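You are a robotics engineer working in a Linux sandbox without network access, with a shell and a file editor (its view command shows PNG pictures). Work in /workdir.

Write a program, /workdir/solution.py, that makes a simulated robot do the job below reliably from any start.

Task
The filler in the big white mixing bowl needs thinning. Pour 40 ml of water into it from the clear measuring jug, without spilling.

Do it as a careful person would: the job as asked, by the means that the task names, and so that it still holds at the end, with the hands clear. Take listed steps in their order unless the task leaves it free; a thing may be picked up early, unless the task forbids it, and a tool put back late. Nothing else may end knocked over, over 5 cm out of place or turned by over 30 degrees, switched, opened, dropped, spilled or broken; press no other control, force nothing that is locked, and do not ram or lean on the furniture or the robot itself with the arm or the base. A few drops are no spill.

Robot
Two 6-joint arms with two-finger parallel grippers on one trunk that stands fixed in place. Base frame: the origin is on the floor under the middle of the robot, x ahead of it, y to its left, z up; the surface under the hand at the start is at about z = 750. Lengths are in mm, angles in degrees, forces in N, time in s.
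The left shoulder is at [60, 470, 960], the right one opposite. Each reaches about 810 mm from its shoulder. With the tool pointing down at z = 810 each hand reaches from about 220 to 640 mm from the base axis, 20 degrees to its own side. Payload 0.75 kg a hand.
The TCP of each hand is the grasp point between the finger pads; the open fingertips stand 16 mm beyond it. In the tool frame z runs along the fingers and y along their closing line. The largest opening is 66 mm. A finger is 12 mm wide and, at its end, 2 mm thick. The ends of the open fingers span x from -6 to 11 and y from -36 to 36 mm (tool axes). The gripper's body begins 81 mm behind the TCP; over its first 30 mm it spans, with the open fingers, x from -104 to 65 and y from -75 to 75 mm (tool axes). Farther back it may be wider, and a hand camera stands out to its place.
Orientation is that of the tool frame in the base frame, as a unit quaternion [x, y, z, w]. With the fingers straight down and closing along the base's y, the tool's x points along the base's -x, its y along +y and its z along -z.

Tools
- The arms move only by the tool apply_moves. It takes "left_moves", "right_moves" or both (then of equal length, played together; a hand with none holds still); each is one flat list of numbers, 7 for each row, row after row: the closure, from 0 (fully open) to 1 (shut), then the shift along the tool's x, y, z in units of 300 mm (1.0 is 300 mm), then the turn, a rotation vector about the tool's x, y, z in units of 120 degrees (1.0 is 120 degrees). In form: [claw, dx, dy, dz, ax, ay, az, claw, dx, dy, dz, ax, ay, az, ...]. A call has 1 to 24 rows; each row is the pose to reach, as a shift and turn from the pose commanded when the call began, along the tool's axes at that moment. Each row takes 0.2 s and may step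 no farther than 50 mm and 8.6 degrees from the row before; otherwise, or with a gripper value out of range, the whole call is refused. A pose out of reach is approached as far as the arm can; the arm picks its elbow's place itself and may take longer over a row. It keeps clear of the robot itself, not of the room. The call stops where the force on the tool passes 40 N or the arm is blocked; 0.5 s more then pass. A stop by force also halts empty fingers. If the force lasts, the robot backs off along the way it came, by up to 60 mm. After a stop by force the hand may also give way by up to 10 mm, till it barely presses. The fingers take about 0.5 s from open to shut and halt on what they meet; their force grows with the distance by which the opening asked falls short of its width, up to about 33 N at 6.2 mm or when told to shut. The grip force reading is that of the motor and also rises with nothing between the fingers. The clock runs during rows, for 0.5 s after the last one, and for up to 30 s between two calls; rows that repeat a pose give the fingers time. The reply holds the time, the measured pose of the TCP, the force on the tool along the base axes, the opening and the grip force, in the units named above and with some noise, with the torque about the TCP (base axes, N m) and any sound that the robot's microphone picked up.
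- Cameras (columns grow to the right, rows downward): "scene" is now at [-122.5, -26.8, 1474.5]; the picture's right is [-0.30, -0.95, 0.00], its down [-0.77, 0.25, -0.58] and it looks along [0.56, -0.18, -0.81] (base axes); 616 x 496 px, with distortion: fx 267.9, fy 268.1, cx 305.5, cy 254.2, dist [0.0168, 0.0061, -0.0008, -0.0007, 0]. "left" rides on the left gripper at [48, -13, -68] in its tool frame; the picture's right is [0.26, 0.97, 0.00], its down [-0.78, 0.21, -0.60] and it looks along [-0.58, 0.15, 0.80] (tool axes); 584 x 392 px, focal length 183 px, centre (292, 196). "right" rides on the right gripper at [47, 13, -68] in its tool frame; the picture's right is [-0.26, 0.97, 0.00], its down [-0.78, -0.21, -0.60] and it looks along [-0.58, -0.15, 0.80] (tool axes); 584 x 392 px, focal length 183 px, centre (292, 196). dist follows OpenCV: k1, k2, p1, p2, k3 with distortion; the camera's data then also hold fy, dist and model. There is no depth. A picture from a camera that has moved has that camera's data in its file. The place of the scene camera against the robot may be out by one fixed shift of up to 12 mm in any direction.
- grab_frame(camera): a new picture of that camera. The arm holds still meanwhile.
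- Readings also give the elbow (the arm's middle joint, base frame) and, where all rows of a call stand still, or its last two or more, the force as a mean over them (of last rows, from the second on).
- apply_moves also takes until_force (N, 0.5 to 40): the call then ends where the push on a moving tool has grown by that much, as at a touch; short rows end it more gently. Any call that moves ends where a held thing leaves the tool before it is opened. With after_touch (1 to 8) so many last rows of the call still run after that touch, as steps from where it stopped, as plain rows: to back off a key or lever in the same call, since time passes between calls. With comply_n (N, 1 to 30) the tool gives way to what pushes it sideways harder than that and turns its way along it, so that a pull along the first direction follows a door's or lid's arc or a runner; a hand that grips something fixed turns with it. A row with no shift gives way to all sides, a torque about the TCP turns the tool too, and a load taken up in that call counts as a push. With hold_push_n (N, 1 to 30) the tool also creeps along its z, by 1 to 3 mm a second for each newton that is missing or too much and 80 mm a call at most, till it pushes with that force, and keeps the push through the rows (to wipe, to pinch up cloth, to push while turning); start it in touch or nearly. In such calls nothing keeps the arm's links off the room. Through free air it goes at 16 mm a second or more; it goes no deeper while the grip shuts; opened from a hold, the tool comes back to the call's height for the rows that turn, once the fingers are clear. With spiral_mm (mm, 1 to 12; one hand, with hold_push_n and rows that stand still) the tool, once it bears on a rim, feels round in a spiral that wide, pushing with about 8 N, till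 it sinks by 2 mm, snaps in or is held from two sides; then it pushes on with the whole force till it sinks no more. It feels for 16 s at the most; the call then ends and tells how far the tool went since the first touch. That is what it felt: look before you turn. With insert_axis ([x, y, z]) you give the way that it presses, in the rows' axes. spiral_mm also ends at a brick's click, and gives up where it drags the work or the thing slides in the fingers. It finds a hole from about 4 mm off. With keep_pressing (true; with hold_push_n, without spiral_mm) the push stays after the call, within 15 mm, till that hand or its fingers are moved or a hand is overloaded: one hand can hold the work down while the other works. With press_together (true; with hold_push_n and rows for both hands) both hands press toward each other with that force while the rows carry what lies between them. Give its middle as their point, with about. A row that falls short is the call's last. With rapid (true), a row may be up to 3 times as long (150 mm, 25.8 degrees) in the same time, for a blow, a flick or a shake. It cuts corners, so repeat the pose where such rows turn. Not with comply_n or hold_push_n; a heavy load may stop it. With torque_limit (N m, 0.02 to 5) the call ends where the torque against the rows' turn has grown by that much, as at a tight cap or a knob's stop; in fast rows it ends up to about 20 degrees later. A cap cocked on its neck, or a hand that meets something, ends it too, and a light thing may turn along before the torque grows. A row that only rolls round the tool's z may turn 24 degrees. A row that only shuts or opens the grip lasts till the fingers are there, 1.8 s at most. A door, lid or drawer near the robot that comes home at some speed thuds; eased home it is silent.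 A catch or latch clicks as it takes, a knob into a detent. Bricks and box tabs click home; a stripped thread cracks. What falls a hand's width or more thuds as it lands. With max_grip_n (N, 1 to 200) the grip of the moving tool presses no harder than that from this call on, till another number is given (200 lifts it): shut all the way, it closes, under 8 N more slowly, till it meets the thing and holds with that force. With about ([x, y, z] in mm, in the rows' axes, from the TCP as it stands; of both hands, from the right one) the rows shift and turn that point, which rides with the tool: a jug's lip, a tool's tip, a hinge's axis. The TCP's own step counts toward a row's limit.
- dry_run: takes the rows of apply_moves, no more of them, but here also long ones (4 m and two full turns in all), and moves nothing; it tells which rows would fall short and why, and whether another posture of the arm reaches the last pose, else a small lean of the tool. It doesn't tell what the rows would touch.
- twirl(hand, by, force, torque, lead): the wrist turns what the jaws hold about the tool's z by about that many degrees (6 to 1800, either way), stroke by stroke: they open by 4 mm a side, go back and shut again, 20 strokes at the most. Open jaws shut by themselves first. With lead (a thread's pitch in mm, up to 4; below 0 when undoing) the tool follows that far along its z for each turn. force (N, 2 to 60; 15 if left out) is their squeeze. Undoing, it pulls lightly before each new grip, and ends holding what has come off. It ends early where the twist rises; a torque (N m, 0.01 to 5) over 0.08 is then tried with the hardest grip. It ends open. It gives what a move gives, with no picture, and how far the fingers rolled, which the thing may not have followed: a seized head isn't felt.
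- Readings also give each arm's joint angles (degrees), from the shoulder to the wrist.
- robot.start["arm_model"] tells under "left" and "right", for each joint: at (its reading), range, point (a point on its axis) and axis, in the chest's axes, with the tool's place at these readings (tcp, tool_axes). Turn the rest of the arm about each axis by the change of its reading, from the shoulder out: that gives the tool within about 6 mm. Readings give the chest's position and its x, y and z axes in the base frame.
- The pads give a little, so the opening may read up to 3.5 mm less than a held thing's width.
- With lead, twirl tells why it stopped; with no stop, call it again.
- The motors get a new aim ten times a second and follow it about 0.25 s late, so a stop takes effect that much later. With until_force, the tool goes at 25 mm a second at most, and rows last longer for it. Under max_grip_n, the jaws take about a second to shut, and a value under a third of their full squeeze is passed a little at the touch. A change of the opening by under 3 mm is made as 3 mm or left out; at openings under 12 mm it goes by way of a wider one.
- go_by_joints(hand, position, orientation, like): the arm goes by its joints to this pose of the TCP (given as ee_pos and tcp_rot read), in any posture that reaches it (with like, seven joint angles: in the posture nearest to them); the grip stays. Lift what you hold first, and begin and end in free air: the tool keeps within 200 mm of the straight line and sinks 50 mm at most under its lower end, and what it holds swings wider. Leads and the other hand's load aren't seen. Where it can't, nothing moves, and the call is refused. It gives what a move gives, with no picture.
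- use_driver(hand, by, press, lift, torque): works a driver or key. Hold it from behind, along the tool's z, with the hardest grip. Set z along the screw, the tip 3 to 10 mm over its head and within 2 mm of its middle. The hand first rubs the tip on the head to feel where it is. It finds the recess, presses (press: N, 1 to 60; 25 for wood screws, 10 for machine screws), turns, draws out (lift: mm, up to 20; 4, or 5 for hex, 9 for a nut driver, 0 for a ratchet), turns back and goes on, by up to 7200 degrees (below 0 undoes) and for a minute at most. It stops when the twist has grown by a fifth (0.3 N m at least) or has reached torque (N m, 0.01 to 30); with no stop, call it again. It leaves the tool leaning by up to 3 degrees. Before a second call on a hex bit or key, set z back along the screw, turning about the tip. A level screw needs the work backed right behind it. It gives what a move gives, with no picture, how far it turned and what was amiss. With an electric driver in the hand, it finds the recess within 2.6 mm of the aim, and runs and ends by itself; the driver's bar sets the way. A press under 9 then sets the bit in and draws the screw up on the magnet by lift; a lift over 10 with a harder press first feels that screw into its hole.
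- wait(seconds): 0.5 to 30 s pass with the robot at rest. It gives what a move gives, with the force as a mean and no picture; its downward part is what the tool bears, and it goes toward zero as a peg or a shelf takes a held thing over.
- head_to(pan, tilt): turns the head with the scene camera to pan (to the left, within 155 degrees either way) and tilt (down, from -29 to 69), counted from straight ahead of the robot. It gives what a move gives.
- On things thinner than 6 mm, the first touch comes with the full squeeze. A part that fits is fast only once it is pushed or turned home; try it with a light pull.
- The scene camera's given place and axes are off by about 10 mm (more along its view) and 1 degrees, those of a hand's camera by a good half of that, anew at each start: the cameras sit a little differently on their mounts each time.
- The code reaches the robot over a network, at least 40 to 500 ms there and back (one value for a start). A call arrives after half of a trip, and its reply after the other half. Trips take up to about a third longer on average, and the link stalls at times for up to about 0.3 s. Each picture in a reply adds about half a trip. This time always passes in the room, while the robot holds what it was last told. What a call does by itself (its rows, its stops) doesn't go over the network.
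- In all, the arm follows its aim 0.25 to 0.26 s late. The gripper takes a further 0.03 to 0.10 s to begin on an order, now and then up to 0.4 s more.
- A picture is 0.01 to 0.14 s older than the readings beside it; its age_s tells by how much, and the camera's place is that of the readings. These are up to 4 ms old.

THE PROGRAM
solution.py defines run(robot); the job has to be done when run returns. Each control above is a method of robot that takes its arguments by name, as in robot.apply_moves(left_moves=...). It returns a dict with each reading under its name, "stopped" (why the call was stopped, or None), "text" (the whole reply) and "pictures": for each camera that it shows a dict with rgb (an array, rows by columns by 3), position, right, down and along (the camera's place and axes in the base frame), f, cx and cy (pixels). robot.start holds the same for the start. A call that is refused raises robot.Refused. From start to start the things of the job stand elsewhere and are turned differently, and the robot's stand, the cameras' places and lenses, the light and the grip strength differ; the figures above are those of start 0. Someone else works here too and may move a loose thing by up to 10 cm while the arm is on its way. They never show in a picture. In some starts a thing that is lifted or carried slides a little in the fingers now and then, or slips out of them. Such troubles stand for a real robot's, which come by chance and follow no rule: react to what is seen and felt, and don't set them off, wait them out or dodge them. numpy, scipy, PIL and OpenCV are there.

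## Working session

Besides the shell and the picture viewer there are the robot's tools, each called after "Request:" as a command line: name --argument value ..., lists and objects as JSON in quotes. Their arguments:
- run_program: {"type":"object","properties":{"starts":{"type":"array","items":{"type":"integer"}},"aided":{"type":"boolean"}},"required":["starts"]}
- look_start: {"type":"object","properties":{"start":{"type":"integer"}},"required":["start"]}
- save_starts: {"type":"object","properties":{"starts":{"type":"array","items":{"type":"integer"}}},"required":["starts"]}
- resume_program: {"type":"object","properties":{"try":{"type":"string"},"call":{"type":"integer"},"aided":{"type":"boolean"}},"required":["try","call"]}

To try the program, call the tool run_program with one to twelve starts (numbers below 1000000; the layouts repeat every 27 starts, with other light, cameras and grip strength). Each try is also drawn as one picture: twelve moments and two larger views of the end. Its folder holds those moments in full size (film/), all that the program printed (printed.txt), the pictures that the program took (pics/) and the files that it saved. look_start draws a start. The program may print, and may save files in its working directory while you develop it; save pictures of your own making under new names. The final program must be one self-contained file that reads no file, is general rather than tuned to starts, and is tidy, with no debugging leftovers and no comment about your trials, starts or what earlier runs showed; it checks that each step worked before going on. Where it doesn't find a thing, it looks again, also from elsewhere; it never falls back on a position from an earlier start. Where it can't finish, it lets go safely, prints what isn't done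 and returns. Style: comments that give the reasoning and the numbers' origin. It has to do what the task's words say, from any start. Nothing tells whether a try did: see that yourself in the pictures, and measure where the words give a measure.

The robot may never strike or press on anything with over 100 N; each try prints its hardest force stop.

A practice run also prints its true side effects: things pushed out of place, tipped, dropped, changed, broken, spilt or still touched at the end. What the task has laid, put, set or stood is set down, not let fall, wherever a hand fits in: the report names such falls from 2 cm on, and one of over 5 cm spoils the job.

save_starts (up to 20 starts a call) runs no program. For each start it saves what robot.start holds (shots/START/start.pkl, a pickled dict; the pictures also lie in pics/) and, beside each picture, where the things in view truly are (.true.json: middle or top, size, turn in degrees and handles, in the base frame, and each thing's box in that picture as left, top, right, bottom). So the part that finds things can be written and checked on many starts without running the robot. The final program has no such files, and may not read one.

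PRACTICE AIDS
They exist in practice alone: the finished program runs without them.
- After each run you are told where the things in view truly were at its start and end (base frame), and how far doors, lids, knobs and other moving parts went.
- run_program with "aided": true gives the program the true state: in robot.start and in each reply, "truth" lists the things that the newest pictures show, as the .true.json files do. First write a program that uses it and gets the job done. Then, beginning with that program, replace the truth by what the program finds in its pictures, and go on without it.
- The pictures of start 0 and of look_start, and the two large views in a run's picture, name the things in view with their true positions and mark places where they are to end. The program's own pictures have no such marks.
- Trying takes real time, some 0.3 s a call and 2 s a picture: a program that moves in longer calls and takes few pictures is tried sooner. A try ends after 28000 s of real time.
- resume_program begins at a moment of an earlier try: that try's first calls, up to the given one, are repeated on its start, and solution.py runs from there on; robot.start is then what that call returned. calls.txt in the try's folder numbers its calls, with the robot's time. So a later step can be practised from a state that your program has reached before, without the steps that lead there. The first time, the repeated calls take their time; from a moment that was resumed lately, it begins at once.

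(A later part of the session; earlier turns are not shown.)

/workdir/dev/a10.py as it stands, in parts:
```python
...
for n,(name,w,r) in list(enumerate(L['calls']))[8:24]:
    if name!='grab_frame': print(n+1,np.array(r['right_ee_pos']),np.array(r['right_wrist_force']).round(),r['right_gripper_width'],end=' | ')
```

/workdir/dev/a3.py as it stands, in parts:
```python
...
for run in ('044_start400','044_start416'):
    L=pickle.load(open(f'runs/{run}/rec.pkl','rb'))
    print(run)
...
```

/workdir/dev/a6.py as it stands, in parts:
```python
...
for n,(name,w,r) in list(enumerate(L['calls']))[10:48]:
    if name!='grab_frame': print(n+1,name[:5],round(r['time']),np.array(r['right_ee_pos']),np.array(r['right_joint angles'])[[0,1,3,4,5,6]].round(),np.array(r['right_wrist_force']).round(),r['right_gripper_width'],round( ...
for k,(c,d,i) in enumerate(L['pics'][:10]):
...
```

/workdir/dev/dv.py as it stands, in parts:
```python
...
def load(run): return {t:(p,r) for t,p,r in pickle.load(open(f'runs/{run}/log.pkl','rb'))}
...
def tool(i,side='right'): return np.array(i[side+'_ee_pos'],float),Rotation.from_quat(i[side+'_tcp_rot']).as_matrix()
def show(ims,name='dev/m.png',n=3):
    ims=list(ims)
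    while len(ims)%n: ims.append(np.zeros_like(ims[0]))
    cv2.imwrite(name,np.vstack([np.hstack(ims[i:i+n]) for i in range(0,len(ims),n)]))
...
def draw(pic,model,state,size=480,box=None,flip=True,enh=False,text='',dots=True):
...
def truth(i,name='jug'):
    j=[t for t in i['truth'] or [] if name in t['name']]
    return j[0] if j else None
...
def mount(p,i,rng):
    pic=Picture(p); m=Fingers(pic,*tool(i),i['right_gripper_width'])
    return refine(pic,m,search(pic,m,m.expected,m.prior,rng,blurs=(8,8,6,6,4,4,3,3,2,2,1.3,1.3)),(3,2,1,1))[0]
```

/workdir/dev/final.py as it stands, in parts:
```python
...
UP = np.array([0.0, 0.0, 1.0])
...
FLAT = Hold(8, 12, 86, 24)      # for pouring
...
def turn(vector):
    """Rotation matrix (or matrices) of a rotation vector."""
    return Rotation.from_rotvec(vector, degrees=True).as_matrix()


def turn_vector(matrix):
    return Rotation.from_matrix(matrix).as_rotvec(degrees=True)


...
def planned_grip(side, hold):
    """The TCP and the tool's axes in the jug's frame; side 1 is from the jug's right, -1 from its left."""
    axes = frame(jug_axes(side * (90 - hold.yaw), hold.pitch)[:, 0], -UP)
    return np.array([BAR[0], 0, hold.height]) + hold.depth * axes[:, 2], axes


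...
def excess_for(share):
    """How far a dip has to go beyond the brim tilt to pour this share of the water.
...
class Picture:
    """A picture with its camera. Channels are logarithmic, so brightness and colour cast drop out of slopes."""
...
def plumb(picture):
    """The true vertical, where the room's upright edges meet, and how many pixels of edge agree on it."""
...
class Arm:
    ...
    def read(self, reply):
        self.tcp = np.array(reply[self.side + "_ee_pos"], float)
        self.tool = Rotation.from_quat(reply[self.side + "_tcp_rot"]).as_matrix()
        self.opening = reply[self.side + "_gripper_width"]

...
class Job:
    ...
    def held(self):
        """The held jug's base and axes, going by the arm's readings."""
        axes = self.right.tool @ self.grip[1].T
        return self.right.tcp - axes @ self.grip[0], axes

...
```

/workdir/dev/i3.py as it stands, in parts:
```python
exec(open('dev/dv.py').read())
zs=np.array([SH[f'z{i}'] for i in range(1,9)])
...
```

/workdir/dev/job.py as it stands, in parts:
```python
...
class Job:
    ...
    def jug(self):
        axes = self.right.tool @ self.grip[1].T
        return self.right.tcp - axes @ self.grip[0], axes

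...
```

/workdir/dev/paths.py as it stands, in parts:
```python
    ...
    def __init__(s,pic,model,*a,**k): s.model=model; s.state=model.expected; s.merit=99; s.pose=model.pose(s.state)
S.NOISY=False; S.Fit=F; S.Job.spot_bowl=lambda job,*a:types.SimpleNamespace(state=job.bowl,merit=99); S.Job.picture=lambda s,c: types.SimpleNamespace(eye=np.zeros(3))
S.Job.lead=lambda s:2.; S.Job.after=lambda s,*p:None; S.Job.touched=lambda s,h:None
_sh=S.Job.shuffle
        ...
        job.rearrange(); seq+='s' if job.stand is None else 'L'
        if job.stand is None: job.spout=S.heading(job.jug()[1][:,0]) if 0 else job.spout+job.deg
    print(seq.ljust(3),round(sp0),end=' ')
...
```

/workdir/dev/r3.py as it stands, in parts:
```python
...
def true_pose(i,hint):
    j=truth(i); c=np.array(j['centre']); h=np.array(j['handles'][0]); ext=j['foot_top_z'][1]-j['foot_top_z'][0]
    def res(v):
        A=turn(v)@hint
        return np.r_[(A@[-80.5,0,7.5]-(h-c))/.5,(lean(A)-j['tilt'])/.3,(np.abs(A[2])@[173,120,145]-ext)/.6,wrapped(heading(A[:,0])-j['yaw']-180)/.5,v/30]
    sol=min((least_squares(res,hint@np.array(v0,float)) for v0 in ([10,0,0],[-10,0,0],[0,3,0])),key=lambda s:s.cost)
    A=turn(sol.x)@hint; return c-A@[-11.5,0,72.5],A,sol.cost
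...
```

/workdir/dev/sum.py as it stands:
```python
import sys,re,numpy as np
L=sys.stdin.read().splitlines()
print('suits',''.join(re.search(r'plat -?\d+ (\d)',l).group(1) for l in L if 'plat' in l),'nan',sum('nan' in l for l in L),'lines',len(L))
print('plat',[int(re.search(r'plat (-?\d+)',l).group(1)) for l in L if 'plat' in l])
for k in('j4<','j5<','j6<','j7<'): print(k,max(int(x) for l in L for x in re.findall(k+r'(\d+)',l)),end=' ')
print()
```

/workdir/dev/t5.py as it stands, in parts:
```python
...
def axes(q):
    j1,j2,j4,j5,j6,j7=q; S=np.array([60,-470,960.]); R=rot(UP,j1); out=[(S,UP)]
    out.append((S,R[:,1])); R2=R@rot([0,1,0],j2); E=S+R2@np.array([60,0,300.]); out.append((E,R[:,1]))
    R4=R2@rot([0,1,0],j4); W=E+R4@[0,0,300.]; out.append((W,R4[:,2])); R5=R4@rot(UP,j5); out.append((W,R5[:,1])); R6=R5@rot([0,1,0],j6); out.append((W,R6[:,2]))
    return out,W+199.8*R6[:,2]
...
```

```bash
        for place in self.standing_jugs(picture, np.array([400.0, -50.0]), 300, 1.3):
            if 220 < place[0] < 620 and all(np.linalg.norm(place - other) > 130 for other in places + [bowl[:2]]):
                places.append(place)
        return places[:2]

    def overview(self, place, bearings):
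        """Looks for the jug near place from above, from one bearing after another, until its spout is clear."""
        arm, headings = self.right, np.arange(0, 360, 3)
        arm.claw = 0.0
        for bearing in bearings:
            arm.look_from(*arm.viewpoint(np.r_[place[:2], TABLE + 70], bearing, 55, 290))
            picture = self.picture("right")
            guess = np.r_[self.standing_jugs(picture, place, 120, 3)[0], TABLE]   # it may have been moved by 100
            model = Jug(picture, guess, np.eye(3), self.level, [8, 8, 5, .3, .3, .1, 8, .05, .05], ABOVE, 2.0)
            body = Fit(picture, model, self.rng, widest=6)
            if body.merit < 30:
                continue
            (place, axes), level, spread = body.pose, body.state[6], [2, 2, 2, .3, .3, 3, 2, .05, .05]
            turned = [Jug(picture, place, axes @ jug_axes(spout), level, spread, FACING) for spout in headings]
            scores = np.array([merit_of(picture, model, model.expected) for model in turned])
            best = scores.argmax()
            rival = scores[np.abs(wrapped(headings - headings[best])) > 25].max()
            if scores[best] < max(rival + 4, 10):
                continue
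            model = Jug(picture, place, turned[best].axes, level, spread, ABOVE + FACING, 0.5)
            seen = Fit(picture, model, self.rng, widest=3)
            base, axes = seen.pose
            self.place, self.spout = np.r_[base[:2], TABLE], heading(axes[:, 0])
            if self.origin is None:
                self.origin, self.level = self.place, seen.state[6]
            return True
        return False

    def locate(self):
        """Finds the standing jug: first where it was left, then anywhere, with the head turned three ways."""
        if self.origin is not None and self.overview(self.place, (285, 245, 205)):
            return
        for pan in (-4, -25, 15):
            if any(self.overview(place, (200, 240, 280)) for place in self.survey(pan)):
                return
        raise Trouble("the bowl and the standing jug were not found")

    # ---- measuring the water

    def gauge_view(self, base, spout, aside, elevation, distance):
        return self.left.viewpoint(base + 33 * UP, spout + SCALE + aside, elevation, distance, skew=32)

    def suits(self, place, spout, slack):
        """Can a jug that stands so be both gauged by the left hand and taken for pouring by the right one?

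        At a heading of about 40 its scale faces the left shoulder and its right side the right one.
        The limits on reach keep all joints within their ranges.
        """
        hand = hand_pose(planned_grip(1, FLAT), place, jug_axes(spout), 10)
        return (abs(spout - 40) < 24 and place[0] > 334 - slack and clears_deck(*hand)
                and 385 - 2 * slack < self.right.reach(*hand) < 490 + slack
                and self.left.reach(*self.gauge_view(place, spout, *VIEWS[2])) < 545 + slack)

    def gauge(self):
        """The water in the standing jug, or None unless four views agree on its level within 0.6 mm."""
        base, axes, level = self.place, jug_axes(self.spout), self.level
        spread, wobble, levels = [14, 14, 12, .3, .3, 4, 4, .05, .05], 3.0, []   # the two arms err differently
        self.left.claw = 0.9
        for view in VIEWS:
            self.left.look_from(*self.gauge_view(base, self.spout, *view))
            picture = self.picture("left")
            model = Jug(picture, base, axes, level, spread, GAUGE, wobble)
            seen = Fit(picture, model, self.rng, tries=2 if levels else 5)
            if seen.merit > 35:
                base, axes = seen.pose
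                levels.append(seen.state[6])
                spread, wobble, level = [4, 4, 4, .5, .5, 1.5, 2, .05, .05], 1.0, np.median(levels)
            elif not levels:
                break   # the first view is from afar; the hand goes no nearer to a jug it has not seen
        self.left.look_from(*self.gauge_view(base, self.spout, -10, 45, 330))
        self.left.park()
        agreed = [other for other in levels if abs(other - level) < 0.6]
        if len(agreed) < 4:
            return None
        self.level = np.mean(agreed)
        return volume(self.level)

    def measure(self):
        for _ in range(ATTEMPTS):
            self.locate()
            if not self.suits(self.place, self.spout, 45):
                self.rearrange()
            elif water := self.gauge():
                return water
        raise Trouble("the water in the jug could not be measured")

    # ---- taking, carrying and standing the jug

    def plan_stand(self, grip):
        """The suitable place on the bare table that is nearest to where the jug was found."""
        arm, table = self.right, self.room.channels["table"]

        def bare(place):
            ring = self.room.project(place + 75 * level_dir(np.arange(0, 360, 10)))
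            return np.percentile(sample(table, ring[None]), 8) > brightest - 0.5

        def fits(place, spout):
            tcp, tool = hand_pose(grip, place, jug_axes(spout))
            coming = wrist(*hand_pose(planned_grip(1, FLAT), place, jug_axes(spout), 70))
            return (self.suits(place, spout, 0) and arm.reach(tcp, tool) < 510
                    and clears_deck(tcp - 35 * level_dir(heading(tool[:, 2])), tool)
                    and np.linalg.norm((coming - self.bowl)[:2]) > RIM_OUTSIDE + 52)

        brightest = np.percentile(table, 92)
        steps = [np.array([x, y, 0]) for x in range(-200, 201, 20) for y in range(-200, 201, 20)]
        for place in self.origin + sorted(steps, key=np.linalg.norm):
            if np.linalg.norm((place - self.bowl)[:2]) > 260 and bare(place):   # off the bowl's drop sheet
                for spout in (44, 36):   # the fingers turn the jug back by some degrees as they shut
                    if fits(place, spout):
                        return place, spout
        raise Trouble("there is no free place within reach to stand the jug")

    def rearrange(self):
        """Stands the jug where it suits, after nudging it on the table if the hand cannot get a deep hold."""
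        arm, axes = self.right, jug_axes(self.spout)
        side = 1 if axes[:, 1] @ (self.place + axes @ BAR - arm.shoulder) > 0 else -1
        tcp, tool = hand_pose(planned_grip(side, SLOPING), self.place, axes, 10)
        bend = wrapped(heading(wrist(tcp, tool) - arm.shoulder) - heading(tool[:, 2]))
        if not clears_deck(tcp, tool):
            self.handle(side, ENTRY, lambda: self.nudge(25, 0))
        elif arm.reach(tcp, tool) > 575 or abs(bend) < 30:   # in line with the forearm, the wrist would flip
            self.handle(side, ENTRY, lambda: self.nudge(0, 25 * side))
        else:
            self.handle(side, SLOPING, self.lift)

    def handle(self, side, hold, *steps):
        """Takes the jug and does the steps; whatever comes of them, it ends standing and let go."""
        if hold is not ENTRY:
            self.stand = self.plan_stand(planned_grip(side, hold))
        try:
            self.take(side, hold)
            for step in steps:
                step()
        except Trouble as trouble:
            print(f"Starting over, since {trouble}.")
        self.put_away()

    def spot_beside(self, picture, base, axes, spread, wobble, tries):
        spreads = [spread, spread, spread, .4, .4, min(spread / 3, 3), 2, .05, .05]
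        return Fit(picture, Jug(picture, base, axes, self.level, spreads, BESIDE, wobble), self.rng, tries=tries)

    def line_up(self, grip):
        """Brings the hand to 55 mm before the handle, and gives the jug's pose as seen from there.

        The readings are off by an amount that changes with the arm's posture. A jug seen from nearly
        the gripping posture is off by the same amount, so the two errors cancel.
        """
        arm, base, axes = self.right, self.place, jug_axes(self.spout)
        for _ in range(3):
            arm.go(*hand_pose(grip, base, axes, 125), step=14, swing=4, rounds=1, within=12)
            picture = self.picture("right")
            seen = self.spot_beside(picture, base, axes, 10, 2.5, 3)
            for _ in range(3):
                if seen.merit < 38:   # doubtful: search more widely
                    wide = self.spot_beside(picture, base, axes, 25, 4, 3)
                    seen = max(seen, wide, self.spot_beside(picture, *wide.pose, 6, 2, 2), key=lambda fit: fit.merit)
            if seen.merit < 24:
                break
            shift, (base, axes) = np.linalg.norm(seen.pose[0] - base), seen.pose
            if seen.merit > 35 or shift < 15:
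                for _ in range(3):
                    arm.go(*hand_pose(grip, base, axes, 55), step=14, swing=4, rounds=3, within=3)
                    seen = self.spot_beside(self.picture("right"), base, axes, 3, 0.7, 2)
                    base, axes = seen.pose
                    if seen.merit < 15 or np.linalg.norm(hand_pose(grip, base, axes, 55)[0] - arm.tcp) < 5:
                        break
                if seen.merit > 15:
                    return base, axes
                break
        raise Trouble("the jug's handle is not where it was seen")

    def take(self, side, hold):
        arm, entry, grip = self.right, planned_grip(side, ENTRY), planned_grip(side, hold)
        arm.claw = 1 - 30 / 66   # wide enough for the bar, narrow enough for one finger to enter the loop
        tcp, tool = hand_pose(entry, self.place + 110 * UP, jug_axes(self.spout), 90)
        arm.go(*arm.drawn_in(tcp, tool @ turn([0, 35, 0]), 550), step=25, swing=6)
        self.near_jug, self.too_high = True, 0.0
        base, axes = self.line_up(entry)
        arm.go(*hand_pose(entry, base, axes, 22), step=8)
        arm.go(*hand_pose(planned_grip(side, ENTRY._replace(yaw=hold.yaw)), base, axes), step=8, rounds=1)
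        if hold is ENTRY:
            arm.set_jaws(0)
        else:
            arm.go(*hand_pose(grip, base, axes, 10), step=8, swing=2.5, rounds=2)
            for deeper in (5, 10, 15, 21):
                arm.set_jaws(16)   # nearly shut, so that the inner finger does not push the jug's wall
                arm.go(*hand_pose(grip, base, axes, -deeper), step=5, rounds=2, within=2.5)
                arm.set_jaws(0)
                if arm.opening < SEATED:
                    break
        if not GRIPPED[0] < arm.opening < GRIPPED[1]:
            raise Trouble("the fingers did not shut on the handle")
        self.picked, self.grip = (arm.tcp - axes @ grip[0], axes), (grip[0], axes.T @ arm.tool)

    def held(self):
        """The held jug's base and axes, going by the arm's readings."""
        axes = self.right.tool @ self.grip[1].T
        return self.right.tcp - axes @ self.grip[0], axes

    def tilt(self):
        return np.degrees(np.arccos(np.clip(self.held()[1][2, 2], -1, 1)))

    def carry(self, base, axes, **pace):
        self.right.go(*self.right.drawn_in(*hand_pose(self.grip, base, axes), 580), **pace)

    def aloft(self, base, axes):
        """The hand's pose with the jug well above the bowl's rim and all else on the table."""
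        return self.right.drawn_in(*hand_pose(self.grip, base + 180 * UP, axes))

    def nudge(self, ahead, degrees):
        base, axes = self.picked
        self.place = self.place + [ahead, 0, 0]
        self.carry(base + [ahead, 0, 0], turn(degrees * UP) @ axes, step=6, swing=1.5)

    def lift(self):
        base, axes = self.picked
        self.lifted, self.right.slipped = True, False
        self.carry(base + 30 * UP, axes, step=6)
        self.right.go(*self.aloft(base, axes))

    def swing_over(self, *there):
        """Carries the jug there. A hand that has to cross the forearm's line does so high and far out,
        where the forearm is level and the wrist need not flip."""
        arm = self.right
        poses = (arm.tcp, arm.tool), there
        outward = [(wrist(*pose) - arm.shoulder) * [1, 1, 0] for pose in poses]
        bends = [np.cross(out, tool[:, 2])[2] for out, (_, tool) in zip(outward, poses)]
        if bends[0] * bends[1] < 0:
            bearing = heading(outward[0] + outward[1])
            tool = jug_axes(bearing - heading(self.grip[1][:, 2])) @ self.grip[1]
            arm.go(arm.shoulder + 450 * level_dir(bearing) + 245 * UP + WRIST * tool[:, 2], tool, step=20, swing=4)
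        arm.go(*there, step=20, swing=4)

    def put_down(self):
        arm, (base, axes), (place, spout) = self.right, self.picked, self.stand
        if self.tilt() > 25:
            arm.go(*self.pour_pose(12, 80), swing=4)   # the last drops still fall into the bowl
        grip_height = hand_pose(self.grip, base, axes)[0][2]
        axes = turn((spout - heading(axes[:, 0])) * UP) @ axes
        hanging = axes @ turn([0, -SAG, 0])
        base = np.r_[place[:2], base[2]] + (axes - hanging) @ BAR
        self.swing_over(*self.aloft(base, hanging))
        self.carry(base + 75 * UP, hanging, rounds=1, within=8)
        self.carry(base + 45 * UP, hanging, step=10)
        self.place = place
        # Feel for the table. Friction can pass for a touch, and the jug may hang lower than it was taken,
        # so a touch counts only near the height of the grip, or where a firmer push gets no farther.
        for force in (7, 13, 13, 20, 20):
            before = arm.tcp[2] - grip_height
            with suppress(Blocked):
                below = wrist(arm.aim_tcp, arm.aim_tool) - (before + 30) * UP
                arm.glide(below, arm.aim_tool, 5, 3, hold=0, until_force=force)
            height = arm.tcp[2] - grip_height
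            if height < 8 or (height > before - 3 and force >= (13 if height < 22 else 20)):
                break
        self.lifted, self.too_high = False, np.clip(height, 0, 25)

    def withdraw(self):
        """Lets go and takes the finger out of the handle's loop.

        A jug that has swung between the pads rights itself toward the hand, by up to 40 mm. So the hand
        stays low for as long as the deck allows, and goes up only 125 mm away.
        """
        arm, bearing = self.right, heading(self.right.tool[:, 2])
        away, steep = -level_dir(bearing), frame(jug_axes(bearing, ENTRY.pitch)[:, 0], -UP)
        arm.set_jaws(16)
        tcp, tool = arm.tcp + (3 - self.too_high) * UP, arm.tool
        low = max([15] + [back for back in (30, 45, 60, 75) if clears_deck(tcp + back * away, tool)])
        arm.go(tcp + 15 * away, tool, step=6)
        arm.set_jaws(30)
        if low > 15:
            arm.go(tcp + low * away, tool, step=8)
        arm.go(*arm.drawn_in(tcp + (low + 55) * away + 22 * UP, steep, 580), step=10)
        arm.go(*arm.drawn_in(tcp + max(low + 60, 125) * away + 55 * UP, steep, 570), step=14)
        arm.go(*arm.drawn_in(arm.tcp + 95 * UP, steep), step=25)
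        self.near_jug = False

    def put_away(self):
        """A jug that has slipped may still hang in the fingers, so they only ever open on the table."""
        for _ in range(3):
            if self.lifted:
                with suppress(Trouble):
                    self.put_down()
        if self.lifted:
            raise Trouble("the jug could not be set down")
        if self.near_jug:
            self.withdraw()

    # ---- pouring

    def pour_pose(self, tilt, rise=0.0):
        """The hand's pose for this tilt of the jug. The wrist's centre stays put, so that its light joints
        alone do the tipping; it is placed for the lip to be over the bowl at a usual pouring tilt."""
        arm = self.right
        spout = heading(self.bowl - arm.shoulder) - 58   # keeps the wrist's joints mid-range
        axes = jug_axes(spout, 65)
        # The jug's belly clears the rim, and the stream's forward throw ends in the bowl's middle.
        lip = np.r_[self.bowl[:2], RIM_HEIGHT + 115 + rise] - 12 * level_dir(spout)
        centre = wrist(*hand_pose(self.grip, lip - axes @ LIP, axes))
        tool = jug_axes(spout, tilt) @ self.grip[1]
        reach = np.clip(np.linalg.norm(centre - arm.shoulder) - 40, 535, 570)
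        return arm.drawn_in(centre + WRIST * tool[:, 2], tool, reach)

    def tip(self, angles):
        """Tips the jug on by these angles, one a row, about the wrist's centre."""
        arm, axis = self.right, self.held()[1][:, 1]
        tools = [turn(angle * axis) @ arm.aim_tool for angle in angles]
        arm.play([(wrist(arm.aim_tcp, arm.aim_tool) + WRIST * tool[:, 2], tool) for tool in tools])

    def bowl_moved(self):
        """Looks at the bowl again, since someone may have moved it, and follows it if so."""
        bowl = self.spot_bowl(self.picture("scene"), self.bowl, 120)
        if bowl is None:
            self.robot.head_to(pan=self.rng.uniform(-25, 15), tilt=50)
            bowl = self.spot_bowl(self.picture("scene"), self.bowl, 180)
        if bowl is None:
            raise Trouble("the bowl is not where it was seen")
        if np.linalg.norm((bowl - self.bowl)[:2]) < 25:
            return False
        self.bowl = bowl
        self.stand = self.plan_stand(self.grip)
        return True

    def check_grip(self):
        if self.right.slipped or not LOOSE < self.right.opening < SEATED + 0.7:
            raise Trouble("the handle does not lie firmly in the fingers")

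    def note_lead(self, leads):
        """Adds to leads how many degrees farther the jug is tilted than the arm's readings say.

        The readings are off by up to 6 degrees, and one degree is about 9 ml; so the hand camera
        takes the true vertical from the room.
        """
        self.check_grip()
        up, votes = plumb(self.picture("right"))
        if votes > 150:
            jug_up = self.right.tool @ planned_grip(1, FLAT)[1][2]
            leads.append(np.degrees(np.arccos(up @ jug_up)) + SAG - self.tilt())

    def pour(self, water, excess):
        """One dip: tips the jug by excess beyond the tilt at which its water reaches the lip, and back."""
        arm, brim, leads = self.right, brim_tilt(water), []
        self.check_grip()
        self.swing_over(*self.pour_pose(15, 80))
        for _ in range(3):
            arm.go(*self.pour_pose(brim - 32, 95), rounds=1, within=12)
            if not self.bowl_moved():
                break
        # Creep up to the brim, each time allowing for the larger of the last two leads.
        self.note_lead(leads)
        arm.go(*self.pour_pose(brim - 18 - max(leads, default=7)), step=10, swing=1.5)
        for short in (9, 3):
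            self.note_lead(leads)
            missing = max(brim - short - max(leads[-2:], default=7) - self.tilt(), 1)
            self.tip([*np.linspace(0, missing, int(missing) + 2)[1:], missing])
        self.note_lead(leads)
        agreed = [lead for lead in leads if abs(lead - np.median(leads)) < 0.6]
        if len(agreed) < 3:
            raise Trouble("the pictures do not agree on the jug's tilt")
        base, axes = self.held()
        if self.bowl_moved() or np.linalg.norm((base + axes @ LIP - self.bowl)[:2]) > RIM_INSIDE - 37:
            raise Trouble("the spout is not well over the bowl")
        # The whole dip is one call, so that the network's delays do not change its timing: down by a degree
        # a row, four rows at the peak, then briskly back so that the stream breaks off cleanly.
        peak = brim + excess - np.mean(agreed) - self.tilt()
        self.dipped = True
        self.tip([*np.arange(peak, 0, -1.0)[::-1], *[peak] * 4, *np.arange(peak - 4, -9, -3)])

    def do(self):
        start = water = self.measure()
        bias = 0.0   # degrees by which the dips act deeper than planned
        for _ in range(ATTEMPTS):
            planned, self.dipped = excess_for((AMOUNT - self.poured - 1) / water), False
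            self.handle(1, FLAT, self.lift, lambda: self.pour(water, planned - bias))
            before, water = water, self.measure()
            self.poured, dipped, self.dipped = start - water, self.dipped, False
            if self.poured > AMOUNT - NEAR:
                return
            if dipped:   # about half of a miss is chance, the rest will come again
                bias += 0.5 * (excess_for(1 - water / before) - planned)
        raise Trouble("too many dips fell short")

    def finish(self):
        self.put_away()
        self.left.park()
        self.right.park()


def run(robot):
    job = Job(robot)
    try:
        job.do()
        verdict = "Done" if job.poured < AMOUNT + 2 * NEAR else "Too much went in"
        print(f"{verdict}: by the jug's level, {job.poured:.1f} ml were poured into the bowl.")
    except (Trouble, robot.Refused) as trouble:
        unknown = " and one dip that was not measured" if job.dipped else ""
        print(f"Not done: {trouble}. Poured so far: {job.poured:.0f} of {AMOUNT:.0f} ml{unknown}.")
    try:
        job.finish()
    except (Trouble, robot.Refused) as trouble:
        print(f"The hands are not clear: {trouble}.")
E
cat > dev/x13.py <<'E'


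import pickle, sys, traceback, time
T0 = time.time(); LIMIT = 2300
np.set_printoptions(precision=1, suppress=True, linewidth=200)
LOG = {"pics": [], "calls": [], "fits": [], "notes": []}
class Spy:
    def __init__(s, robot): s.robot = robot; s.start = robot.start; s.Refused = robot.Refused; s.last = robot.start
    def __getattr__(s, name):
        def call(**kw):
            if time.time() - T0 > LIMIT: raise RuntimeError('practice time limit')
            r = getattr(s.robot, name)(**kw)
            if name == "grab_frame":
                c = kw["camera"]; d = dict(r["pictures"][c]); d["rgb"] = cv2.imencode(".png", d["rgb"])[1]
                LOG["pics"].append((c, d, dict(s.last, truth=r.get("truth"), call=len(LOG["calls"]))))
            else:
                s.last = {k: v for k, v in r.items() if k not in ("pictures", "truth")}
            LOG["calls"].append((name, sys._getframe(1).f_code.co_name, {k: v for k, v in r.items() if k not in ("pictures", "truth")}))
            return r
        return call
_init = Fit.__init__
def _fit(s, picture, model, *a, **k):
    _init(s, picture, model, *a, **k)
    LOG["fits"].append(dict(kind=type(model).__name__, where=sys._getframe(1).f_code.co_name, pic=len(LOG["pics"]) - 1, eye=picture.eye.copy(), cam=picture.axes.copy(), state=s.state, merit=s.merit,
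             model={k: v for k, v in vars(model).items() if k != "picture"}))
Fit.__init__ = _fit
def note(*a): LOG["notes"].append((len(LOG["calls"]), len(LOG["pics"]), a))
NOISY = True
_take, _gauge, _stand, _down, _pour, _lead, _run = Job.take, Job.gauge, Job.plan_stand, Job.put_down, Job.pour, Job.note_lead, run
def take(self, side, hold):
    _take(self, side, hold); NOISY and print("take", hold.pitch * side, self.right.opening, end=" "); note("grip", side, self.right.opening, *self.grip, self.picked, tuple(hold))
def gauge(self):
    water = _gauge(self); note("level", water, self.level); NOISY and print("water", water and round(water, 1)); return water
def plan_stand(self, grip):
    stand = _stand(self, grip); note("stand", *stand); return stand
def put_down(self):
    _down(self); self.picture("right"); note("touch", self.too_high); NOISY and print(f"down {self.too_high:.0f}/{self.right.opening}", end=" ")
def note_lead(self, leads):
    _lead(self, leads); self.leads = leads
def pour(self, water, excess):
    _pour(self, water, excess); note("dip", water, excess, self.leads, self.right.opening); NOISY and print("dip", round(excess, 2), np.round(self.leads, 1), self.right.opening, end=" ")
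for f in (take, gauge, plan_stand, put_down, note_lead, pour): setattr(Job, f.__name__, f)
def run(robot):
    try: _run(Spy(robot))
    except Exception: print([(f.name, f.lineno) for f in traceback.extract_tb(sys.exc_info()[2])][1:], repr(sys.exc_info()[1])[:150])
    finally: pickle.dump(LOG, open("log.pkl", "wb"))
E
python3 -m pyflakes dev/final.py 2>&1 | head; awk 'length>120' dev/final.py | wc -l; wc -l dev/final.py
cat > dev/same.py <<'E'
# the tidy vision code must give what the old one gave
import pickle,numpy as np,cv2
A={};exec(open('dev/vis.py').read()+open('dev/job.py').read(),A)
B={};exec(open('dev/final.py').read(),B)
L=pickle.load(open('runs/047_start418/log.pkl','rb'))
for f in L['fits'][:16]:
    if f['kind']=='Fingers': continue
    res=[]
    for M in (A,B):
        d=dict(L['pics'][f['pic']][1]); d['rgb']=cv2.imdecode(d['rgb'],-1)
        p=M['Picture'](d,3 if L['pics'][f['pic']][0]=='scene' else 5); p.eye,p.axes=f['eye'],f['cam']
        m=object.__new__(M[f['kind']]); vars(m).update(f['model'])
        if M is B and 'looks' in vars(m): m.looks=[(a.replace('ticks','marks'),b,c) for a,b,c in m.looks]
        r=M['Fit'](p,m,np.random.default_rng(1),widest=3); res.append((r.state,r.merit))
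    print(f['where'],np.abs(res[0][0]-res[1][0]).max().round(4),round(res[0][1]-res[1][1],4),end=' | ')
print([(round(A['volume'](h)-B['volume'](h),4),round(A['brim_tilt'](A['volume'](h))-B['brim_tilt'](B['volume'](h)),4)) for h in (25,32,40)])
E
python3 dev/same.py
```

```text
python3.13: No module named pyflakes
0
1112 dev/final.py
spot_bowl 0.0 0.0 | overview 0.0 0.0 | overview 0.0 0.0 | spot_beside 0.0 0.0 | spot_beside 0.0 0.0 | spot_beside 0.0 0.0 | spot_beside 0.0 0.0 | spot_beside 0.0 0.0 | spot_beside 0.0 0.0 | spot_beside 0.0 0.0 | spot_beside 0.0 0.0 | spot_beside 0.0 0.0 | overview 0.0 0.0 | overview 0.0 0.0 | spot_beside 0.0 0.0 | [(0.0, np.float64(0.0)), (-0.0, np.float64(0.0)), (-0.0, np.float64(0.0))]
```

```bash
cd /workdir && grep -n "\.go(\|carry(" dev/job.py | grep -v "rounds" ; python3 - <<'E'
p=open('dev/paths.py').read()
p=p.replace("lambda job,*a:types.SimpleNamespace(state=job.bowl,merit=99)","lambda job,*a:job.bowl")
p=p.replace("S.Job.lead=lambda s:2.; S.Job.after=lambda s,*p:None; S.Job.touched=lambda s,h:None","S.Job.note_lead=lambda s,l:(l.append(2.),setattr(s,'leads',l))")
p=p.replace("shuffle","nudge").replace("job.jug()","job.held()")
open('dev/paths2.py','w').write(p)
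E
cat dev/final.py dev/x13.py > solution.py; python3 dev/paths2.py 2>&1 | tee /tmp/p.txt | python3 dev/sum.py; head -3 /tmp/p.txt | cut -c1-200
```

```text
383:    def carry(self, base, axes, **pace):
384:        self.right.go(*self.right.drawn_in(*hand_pose(self.grip, base, axes), 580), **pace)
suits 111111111111111111111111111 nan 0 lines 27
plat [11, -2, 4, 5, -3, 2, 4, 5, 23, 5, 2, 75, 6, 5, 2, 57, 4, -9, 1, 17, 5, 47, 34, 7, 25, 43, 5]
j4< 152 j5< 142 j6< 114 j7< 172 
L   -85 0 1 plat 11 1 [327. -62.] [347. -42.] 44.0 clr 30 12  t j4<115 j5<87 13<j6<95 j7<153 g j4<116 j5<72 15<j6<95 j7<104 p j4<114 j5<98 20<j6<100 j7<158 64 97
L   -71 1 1 plat -2 1 [314. -41.] [354. -41.] 44.0 clr 30 12  t j4<113 j5<87 13<j6<106 j7<152 g j4<115 j5<71 16<j6<95 j7<104 p j4<113 j5<101 20<j6<100 j7<157 64 97
L   105 2 -1 plat 4 1 [308. -71.] [368. -71.] 44.0 clr 30 12  t j4<144 j5<142 36<j6<111 j7<172 g j4<111 j5<66 17<j6<95 j7<99 p j4<115 j5<106 19<j6<100 j7<159 62 97
```

Request:
run_program --starts '[405,416,403,433,434,436,446,453]' --aided true

```text
start 405: the program ran to its end; ended at 211 s after 116 calls; force stops 0; side effects: none; picture: runs/048_start405/film.png
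truly, at the start (base frame, mm): measuring jug middle [326.0, -51.0, 822.0], turned 95.0 degrees; plastic mixing bowl middle [625.0, -94.0, 790.0], turned -90.0 degrees; tub lid middle [507.0, 133.0, 755.0], turned -90.0 degrees; plastic spoon middle [600.0, 109.0, 758.0], turned -72.0 degrees
truly, at the end (base frame, mm): measuring jug middle [339.0, -47.0, 822.0], turned -139.0 degrees; plastic mixing bowl middle [625.0, -94.0, 791.0], turned -90.0 degrees; wooden tray middle [525.0, 625.0, 781.0], turned -90.0 degrees; tub lid middle [507.0, 133.0, 755.0], turned -90.0 degrees
take 18 3.4 down 16/2.1 water 239.3
take 8 3.6 dip 6.77 [-1.1 -1.3  1.2 -1.1] 2.5 down 2/1.9 water 196.8
Done: by the jug's level, 42.5 ml were poured into the bowl.

start 416: the program ran to its end; ended at 227 s after 117 calls; force stops 0; side effects: none; picture: runs/048_start416/film.png
truly, at the start (base frame, mm): measuring jug middle [369.0, 0.0, 822.0], turned -176.0 degrees; plastic mixing bowl middle [675.0, -94.0, 790.0], turned -90.0 degrees; tub lid middle [557.0, 133.0, 755.0], turned -90.0 degrees; plastic spoon middle [650.0, 109.0, 758.0], turned -72.0 degrees
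truly, at the end (base frame, mm): measuring jug middle [388.0, -39.0, 822.0], turned -147.0 degrees; plastic mixing bowl middle [675.0, -94.0, 791.0], turned -90.0 degrees
take 18 4.1 down 12/1.8 water 254.1
take 8 3.9 dip 6.56 [2.2 2.  2.5 2.4] 2.9 down 0/2.9 water 215.6
Done: by the jug's level, 38.5 ml were poured into the bowl.

start 403: the program ran to its end; ended at 230 s after 115 calls; force stops 0; side effects: none; picture: runs/048_start403/film.png
truly, at the start (base frame, mm): measuring jug middle [393.0, -158.0, 822.0], turned 85.0 degrees; plastic mixing bowl middle [675.0, -144.0, 790.0], turned -90.0 degrees; tub lid middle [557.0, 83.0, 755.0], turned -90.0 degrees
truly, at the end (base frame, mm): measuring jug middle [395.0, -178.0, 822.0], turned -144.0 degrees; plastic mixing bowl middle [675.0, -144.0, 791.0], turned -90.0 degrees; wooden tray middle [575.0, 575.0, 781.0], turned -90.0 degrees
take 18 3.8 down 5/3.0 water 187.6
take 8 3.8 dip 7.72 [-0.3 -0.3 -0.3 -0.2] 2.7 down 0/2.7 water 145.4
Done: by the jug's level, 42.1 ml were poured into the bowl.

start 433: the program ran to its end; ended at 228 s after 116 calls; force stops 0; side effects: none; picture: runs/048_start433/film.png
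truly, at the start (base frame, mm): measuring jug middle [310.0, -30.0, 822.0], turned 109.0 degrees; plastic mixing bowl middle [625.0, -144.0, 790.0], turned -90.0 degrees; tub lid middle [507.0, 83.0, 755.0], turned -90.0 degrees; plastic spoon middle [600.0, 59.0, 758.0], turned -72.0 degrees; plastic drop sheet middle [646.0, -12.0, 752.0], its own corners [[421.0, 338.0, 764.0], [432.0, -359.0, 756.0], [857.0, -352.0, 751.0], [809.0, 333.0, 757.0]], 100% lying open
truly, at the end (base frame, mm): measuring jug middle [344.0, -82.0, 822.0], turned -144.0 degrees; plastic mixing bowl middle [625.0, -144.0, 791.0], turned -90.0 degrees; wooden tray middle [525.0, 575.0, 781.0], turned -90.0 degrees
take 18 3.1 down 6/2.9 water 232.0
take 8 3.3 dip 6.88 [0.4 0.3 0.5 0.4] 2.6 down 0/2.6 water 193.9
Done: by the jug's level, 38.1 ml were poured into the bowl.

start 434: the program ran to its end; ended at 240 s after 127 calls; force stops 0; side effects: none; picture: runs/048_start434/film.png
truly, at the start (base frame, mm): measuring jug middle [311.0, -82.0, 822.0], turned -75.0 degrees; plastic mixing bowl middle [625.0, -194.0, 790.0], turned -90.0 degrees; tub lid middle [507.0, 33.0, 755.0], turned -90.0 degrees
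truly, at the end (base frame, mm): measuring jug middle [335.0, -56.0, 822.0], turned -147.0 degrees; plastic mixing bowl middle [625.0, -194.0, 791.0], turned -90.0 degrees; wooden tray middle [525.0, 525.0, 781.0], turned -90.0 degrees
take -18 3.7 down 6/1.9 water 188.9
take 8 4.0 dip 7.69 [-0.4 -0.3 -0.4 -0.3] 3.4 down 11/2.8 water 143.8
Done: by the jug's level, 45.1 ml were poured into the bowl.

start 436: the program ran to its end; ended at 388 s after 200 calls; force stops 0; side effects: none; picture: runs/048_start436/film.png
truly, at the start (base frame, mm): measuring jug middle [317.0, -160.0, 822.0], turned 117.0 degrees; plastic mixing bowl middle [625.0, -194.0, 790.0], turned -90.0 degrees; tub lid middle [507.0, 33.0, 755.0], turned -90.0 degrees; plastic spoon middle [600.0, 9.0, 758.0], turned -72.0 degrees
truly, at the end (base frame, mm): measuring jug middle [400.0, -168.0, 823.0], turned -147.0 degrees; plastic mixing bowl middle [625.0, -194.0, 791.0], turned -90.0 degrees; wooden tray middle [525.0, 525.0, 781.0], turned -90.0 degrees
take 18 3.7 down 6/0.9 take 18 3.4 down 11/2.2 water 214.2
take 8 3.7 Starting over, since the handle does not lie firmly in the fingers.
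down 7/1.2 water 215.4
take 8 3.4 dip 7.27 [1.8 1.8 1.7 1.7] 1.6 down 11/0.9 water 164.2
Too much went in: by the jug's level, 50.0 ml were poured into the bowl.

start 446: the program ran to its end; ended at 257 s after 132 calls; force stops 0; side effects: none; picture: runs/048_start446/film.png
truly, at the start (base frame, mm): measuring jug middle [317.0, -80.0, 822.0], turned -3.0 degrees; plastic mixing bowl middle [625.0, -194.0, 790.0], turned -90.0 degrees; tub lid middle [507.0, 33.0, 755.0], turned -90.0 degrees; plastic spoon middle [600.0, 9.0, 758.0], turned -72.0 degrees
truly, at the end (base frame, mm): measuring jug middle [363.0, -54.0, 822.0], turned -145.0 degrees; plastic mixing bowl middle [625.0, -194.0, 791.0], turned -90.0 degrees; wooden tray middle [525.0, 525.0, 781.0], turned -90.0 degrees
take -18 3.5 down 21/2.7 water 225.4
take 8 2.7 dip 6.98 [2.5 2.3 2.4 2.4] 1.6 down 13/0.8 water 176.1
Too much went in: by the jug's level, 49.3 ml were poured into the bowl.

start 453: the program ran to its end; ended at 535 s after 297 calls; force stops 0; side effects: spilled 6 ml or g; something was spilt; picture: runs/048_start453/film.png
truly, at the start (base frame, mm): measuring jug middle [451.0, 78.0, 822.0], turned 135.0 degrees; plastic mixing bowl middle [693.0, -120.0, 790.0], turned -135.0 degrees
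truly, at the end (base frame, mm): measuring jug middle [434.0, 16.0, 822.0], turned -151.0 degrees; plastic mixing bowl middle [694.0, -120.0, 791.0], turned -135.0 degrees
take 18 3.4 down 7/1.8 water 212.5
take 8 3.4 Starting over, since the handle does not lie firmly in the fingers.
down 10/1.3 water 213.3
take 8 4.1 Starting over, since the pictures do not agree on the jug's tilt.
down 7/1.4 water 213.6
take 8 4.1 Starting over, since the pictures do not agree on the jug's tilt.
down 8/2.7 water 208.0
take 8 4.1 dip 6.83 [1.9 2.2 3.2 2.2] 1.1 down 8/1.1 water 167.5
Done: by the jug's level, 45.0 ml were poured into the bowl.
```

```bash
cd /workdir && cat > dev/an.py <<'E'
exec(open('dev/dv.py').read())
exec(open('dev/final.py').read())
np.set_printoptions(precision=1,suppress=True,linewidth=200)
import os
def lean(axes): return np.degrees(np.arccos(np.clip(axes[2,2],-1,1)))
def calibrated(data,mount):
    p=Picture(data,5); p.rgb=data['rgb']; p.eye=p.eye+mount[:3]@p.axes; p.axes=turn(mount[3:]).T@p.axes; return p
def getlog(run):
    f=f'runs/{run}/rec.pkl'; return pickle.load(open(f if os.path.exists(f) else f.replace('rec.','log.'),'rb'))
def pdata(L,k):
    d=dict(L['pics'][k][1]); d['rgb']=cv2.imdecode(d['rgb'],-1); return d
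def fitpic(L,f):
    d=pdata(L,f['pic']); pic=Picture(d,gap=3 if L['pics'][f['pic']][0]=='scene' else 5); pic.eye,pic.axes=f['eye'],f['cam']; pic.rgb=d['rgb']
    m=object.__new__(globals()[f['kind']]); vars(m).update(f['model']); m.picture=pic; return pic,m
def calls(L,a,b,side='right'):
    for n,(name,w,r) in list(enumerate(L['calls']))[a:b]:
        if name!='grab_frame': print(n+1,name[:5],round(r['time']),np.array(r[side+'_ee_pos']),np.array(r[side+'_joint angles'])[[0,1,3,4,5,6]].round(),np.array(r[side+'_wrist_force']).round(),r[side+'_gripper_width'],(r['stopped'] or '')[:50])
def overlay(L,ns,n=4,size=440,**k):
    show([draw(*fitpic(L,L['fits'][i]),L['fits'][i]['state'],size=size,text=str(i),flip=L['pics'][L['fits'][i]['pic']][0]!='scene',**k) for i in ns],n=n)
def raw(L,ks,n=3):
    show([cv2.putText(cv2.cvtColor(pdata(L,k)['rgb'],cv2.COLOR_RGB2BGR)[::-1,::-1].copy(),str(k),(5,20),0,.7,(0,255,255),2) for k in ks],n=n)
E
cat > dev/r8.py <<'E'
exec(open('dev/r3.py').read().split("if __name__")[0])
def dips(r):
    L=getlog(r); mt=[f['state'] for f in L['fits'] if f['kind']=='Fingers'][0]
    seq=[];cur=[]
    for k,(c,d,i) in enumerate(L['pics']):
        if c=='right' and i['right_gripper_width']<12 and truth(i) and truth(i).get('tilt',0)>20 and truth(i)['foot_top_z'][0]>770: cur.append(k)
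        elif c=='right' and cur: seq.append(cur); cur=[]
    lv=[(p,a[1]) for c,p,a in L['notes'] if a[0]=='level' and a[1]]
    for ks in seq:
        out=[]
        for k in ks:
            c,d,i=L['pics'][k]; P,R=tool(i); pic=calibrated(pdata(L,k),mt); up,v=plumb(pic)
            G=planned_grip(1,FLAT)[1]; hint=R@G.T; b,A,cost=true_pose(i,hint)
            out.append((np.degrees(np.arccos(up@R@G[2])),truth(i)['tilt'],v,i['right_gripper_width']))
        o=np.array(out); T=Rotation.align_vectors([UP],[up])[0].as_matrix(); rot=turn_vector((T@hint).T@A)
        sag=o[:,1]-o[:,0]; good=np.abs(sag-np.median(sag))<1
        dip=[(c,a) for c,p,a in L['notes'] if a[0]=='dip' and ks[-1]<p<=ks[-1]+3]
        s=f"{r[:3]}:{r[-3:]} p{ks[0]} sag {sag.round(1)} {sag[good].mean():.2f} v{o[:,2].round().astype(int)} w{o[[0,-1],3]} rot{rot.round().astype(int)} off {np.degrees(np.arctan2(A[2,1],-A[2,0])):.0f}"
        if dip:
            c,a=dip[0]; w0=[w for p,w in lv if p<=ks[0]][-1]; w1=[w for p,w in lv if p>ks[-1]][:1]
            if w1: s+=f" | w{L['calls'][c-1][2]['right_gripper_width']} e {a[2]:.2f} V {w0:.0f} got {w0-w1[0]:.1f} miss {excess_for(1-w1[0]/w0)-a[2]:.2f} unexplained {excess_for(1-w1[0]/w0)-a[2]-sag[good].mean()+2.8:.2f}"
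        print(s)
if __name__=='__main__':
    for r in sys.argv[1:]: dips(r)
E
python3 dev/r8.py 048_start{405,416,403,433,434,436,446,453} 047_start{400,401,416,418,421,422}
```

```text
048:405 p16 sag [2.9 3.5 1.1 2.6] 3.01 v[433 348 327 338] w[2.5 2.5] rot[-2  2 -6] off -9 | w2.5 e 6.77 V 239 got 42.5 miss 0.31 unexplained 0.10
048:416 p17 sag [2.9 3.4 2.3 2.6] 2.80 v[624 557 391 515] w[2.9 2.9] rot[  5   3 -11] off -6 | w2.9 e 6.56 V 254 got 38.5 miss -0.05 unexplained -0.05
048:403 p16 sag [2.5 2.7 2.4 3.3] 2.73 v[582 689 623 698] w[2.7 2.7] rot[ 1  3 -9] off -8 | w2.7 e 7.72 V 188 got 42.1 miss 0.36 unexplained 0.43
048:433 p17 sag [2.  2.4 2.7 2.7] 2.43 v[482 556 583 577] w[2.6 2.6] rot[ 2  3 -9] off -9 | w2.6 e 6.88 V 232 got 38.1 miss -0.08 unexplained 0.29
048:434 p17 sag [6.7 5.2 4.4 4. ] 4.53 v[845 777 899 839] w[3.4 3.4] rot[-11   2 -12] off -17 | w3.4 e 7.69 V 189 got 45.1 miss 0.61 unexplained -1.12
048:436 p31 sag [4.7 4.3 4.2 4.2] 4.36 v[ 762  845 1085 1061] w[1.6 1.6] rot[-6  4 -8] off -10 | w1.6 e 7.27 V 215 got 51.2 miss 1.03 unexplained -0.53
048:446 p19 sag [3.7 3.5 2.8 3.1] 3.26 v[704 782 889 879] w[2.  1.6] rot[-2  3 -6] off -3 | w1.6 e 6.98 V 225 got 49.3 miss 0.97 unexplained 0.51
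048:453 p26 sag [3.2 2.7 1.1 6.3] 2.93 v[385 295 334 301] w[2.5 2.5] rot[ -1   6 -10] off -7
048:453 p41 sag [4.  3.2 0.4 5.6] 3.63 v[373 185 350 350] w[2.7 2.7] rot[ -4   5 -12] off -12
048:453 p56 sag [3.3 2.7 2.3 2.6] 2.73 v[344 252 306 254] w[1.6 1.6] rot[-2  3 -7] off -6 | w1.1 e 6.83 V 208 got 40.5 miss 0.62 unexplained 0.69
047:400 p16 sag [3.  3.2 3.1 3.2] 3.11 v[323 470 246 231] w[2.7 2.7] rot[-4  3 -7] off -10 | w2.3 e 7.02 V 202 got 36.2 miss 0.09 unexplained -0.22
047:400 p31 sag [3.4 3.4 3.5 2.8] 3.27 v[331 449 308 267] w[2. 2.] rot[-5  2 -5] off -7 | w2.0 e 3.01 V 166 got 2.1 miss -0.11 unexplained -0.59
047:401 p15 sag [2.5 2.6 1.7 3.1] 2.51 v[599 847 702 733] w[2.  1.6] rot[ 0  3 -6] off -4 | w1.6 e 6.75 V 216 got 34.3 miss -0.07 unexplained 0.22
047:401 p30 sag [3.  2.6 3.  2.2] 2.68 v[752 770 711 748] w[1.6 1.6] rot[ 3  2 -6] off -3 | w1.6 e 3.47 V 182 got 8.0 miss 0.26 unexplained 0.38
047:416 p16 sag [-2.4  4.1  3.8  3.8] 3.92 v[746 609 710 524] w[1. 1.] rot[-2  4 -5] off -5 | w0.8 e 6.21 V 254 got 46.6 miss 0.99 unexplained -0.13
047:418 p21 sag [3.  2.6 3.  2.9] 2.91 v[1207  892  952  847] w[2.1 2.1] rot[ 3  3 -7] off -2 | w2.1 e 6.56 V 227 got 33.9 miss -0.12 unexplained -0.23
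047:418 p37 sag [3.  3.  2.7 2.7] 2.85 v[1067 1036 1060  853] w[2.1 2.1] rot[ 2  3 -6] off -2 | w2.1 e 3.51 V 193 got 7.8 miss 0.13 unexplained 0.09
047:421 p16 sag [3.  3.3 2.9 2.2] 2.84 v[763 660 725 578] w[2.4 2.4] rot[ 1  2 -7] off -5 | w2.4 e 6.53 V 229 got 33.8 miss -0.13 unexplained -0.18
047:421 p35 sag [3.1 2.5 3.  2.2] 2.69 v[700 575 608 611] w[2.4 2.4] rot[ 2  2 -6] off -5 | w2.4 e 3.51 V 196 got 7.1 miss 0.02 unexplained 0.13
047:422 p25 sag [3.1 2.5 2.9 2.8] 2.82 v[781 677 664 542] w[2.9 2.9] rot[  1   3 -10] off -10 | w2.3 e 7.14 V 196 got 35.8 miss 0.04 unexplained 0.02
047:422 p40 sag [3.7 3.2 3.7 3.8] 3.61 v[862 666 567 478] w[1.8 1.8] rot[-2  3 -6] off -8 | w1.8 e 3.17 V 161 got 3.7 miss 0.04 unexplained -0.77
```

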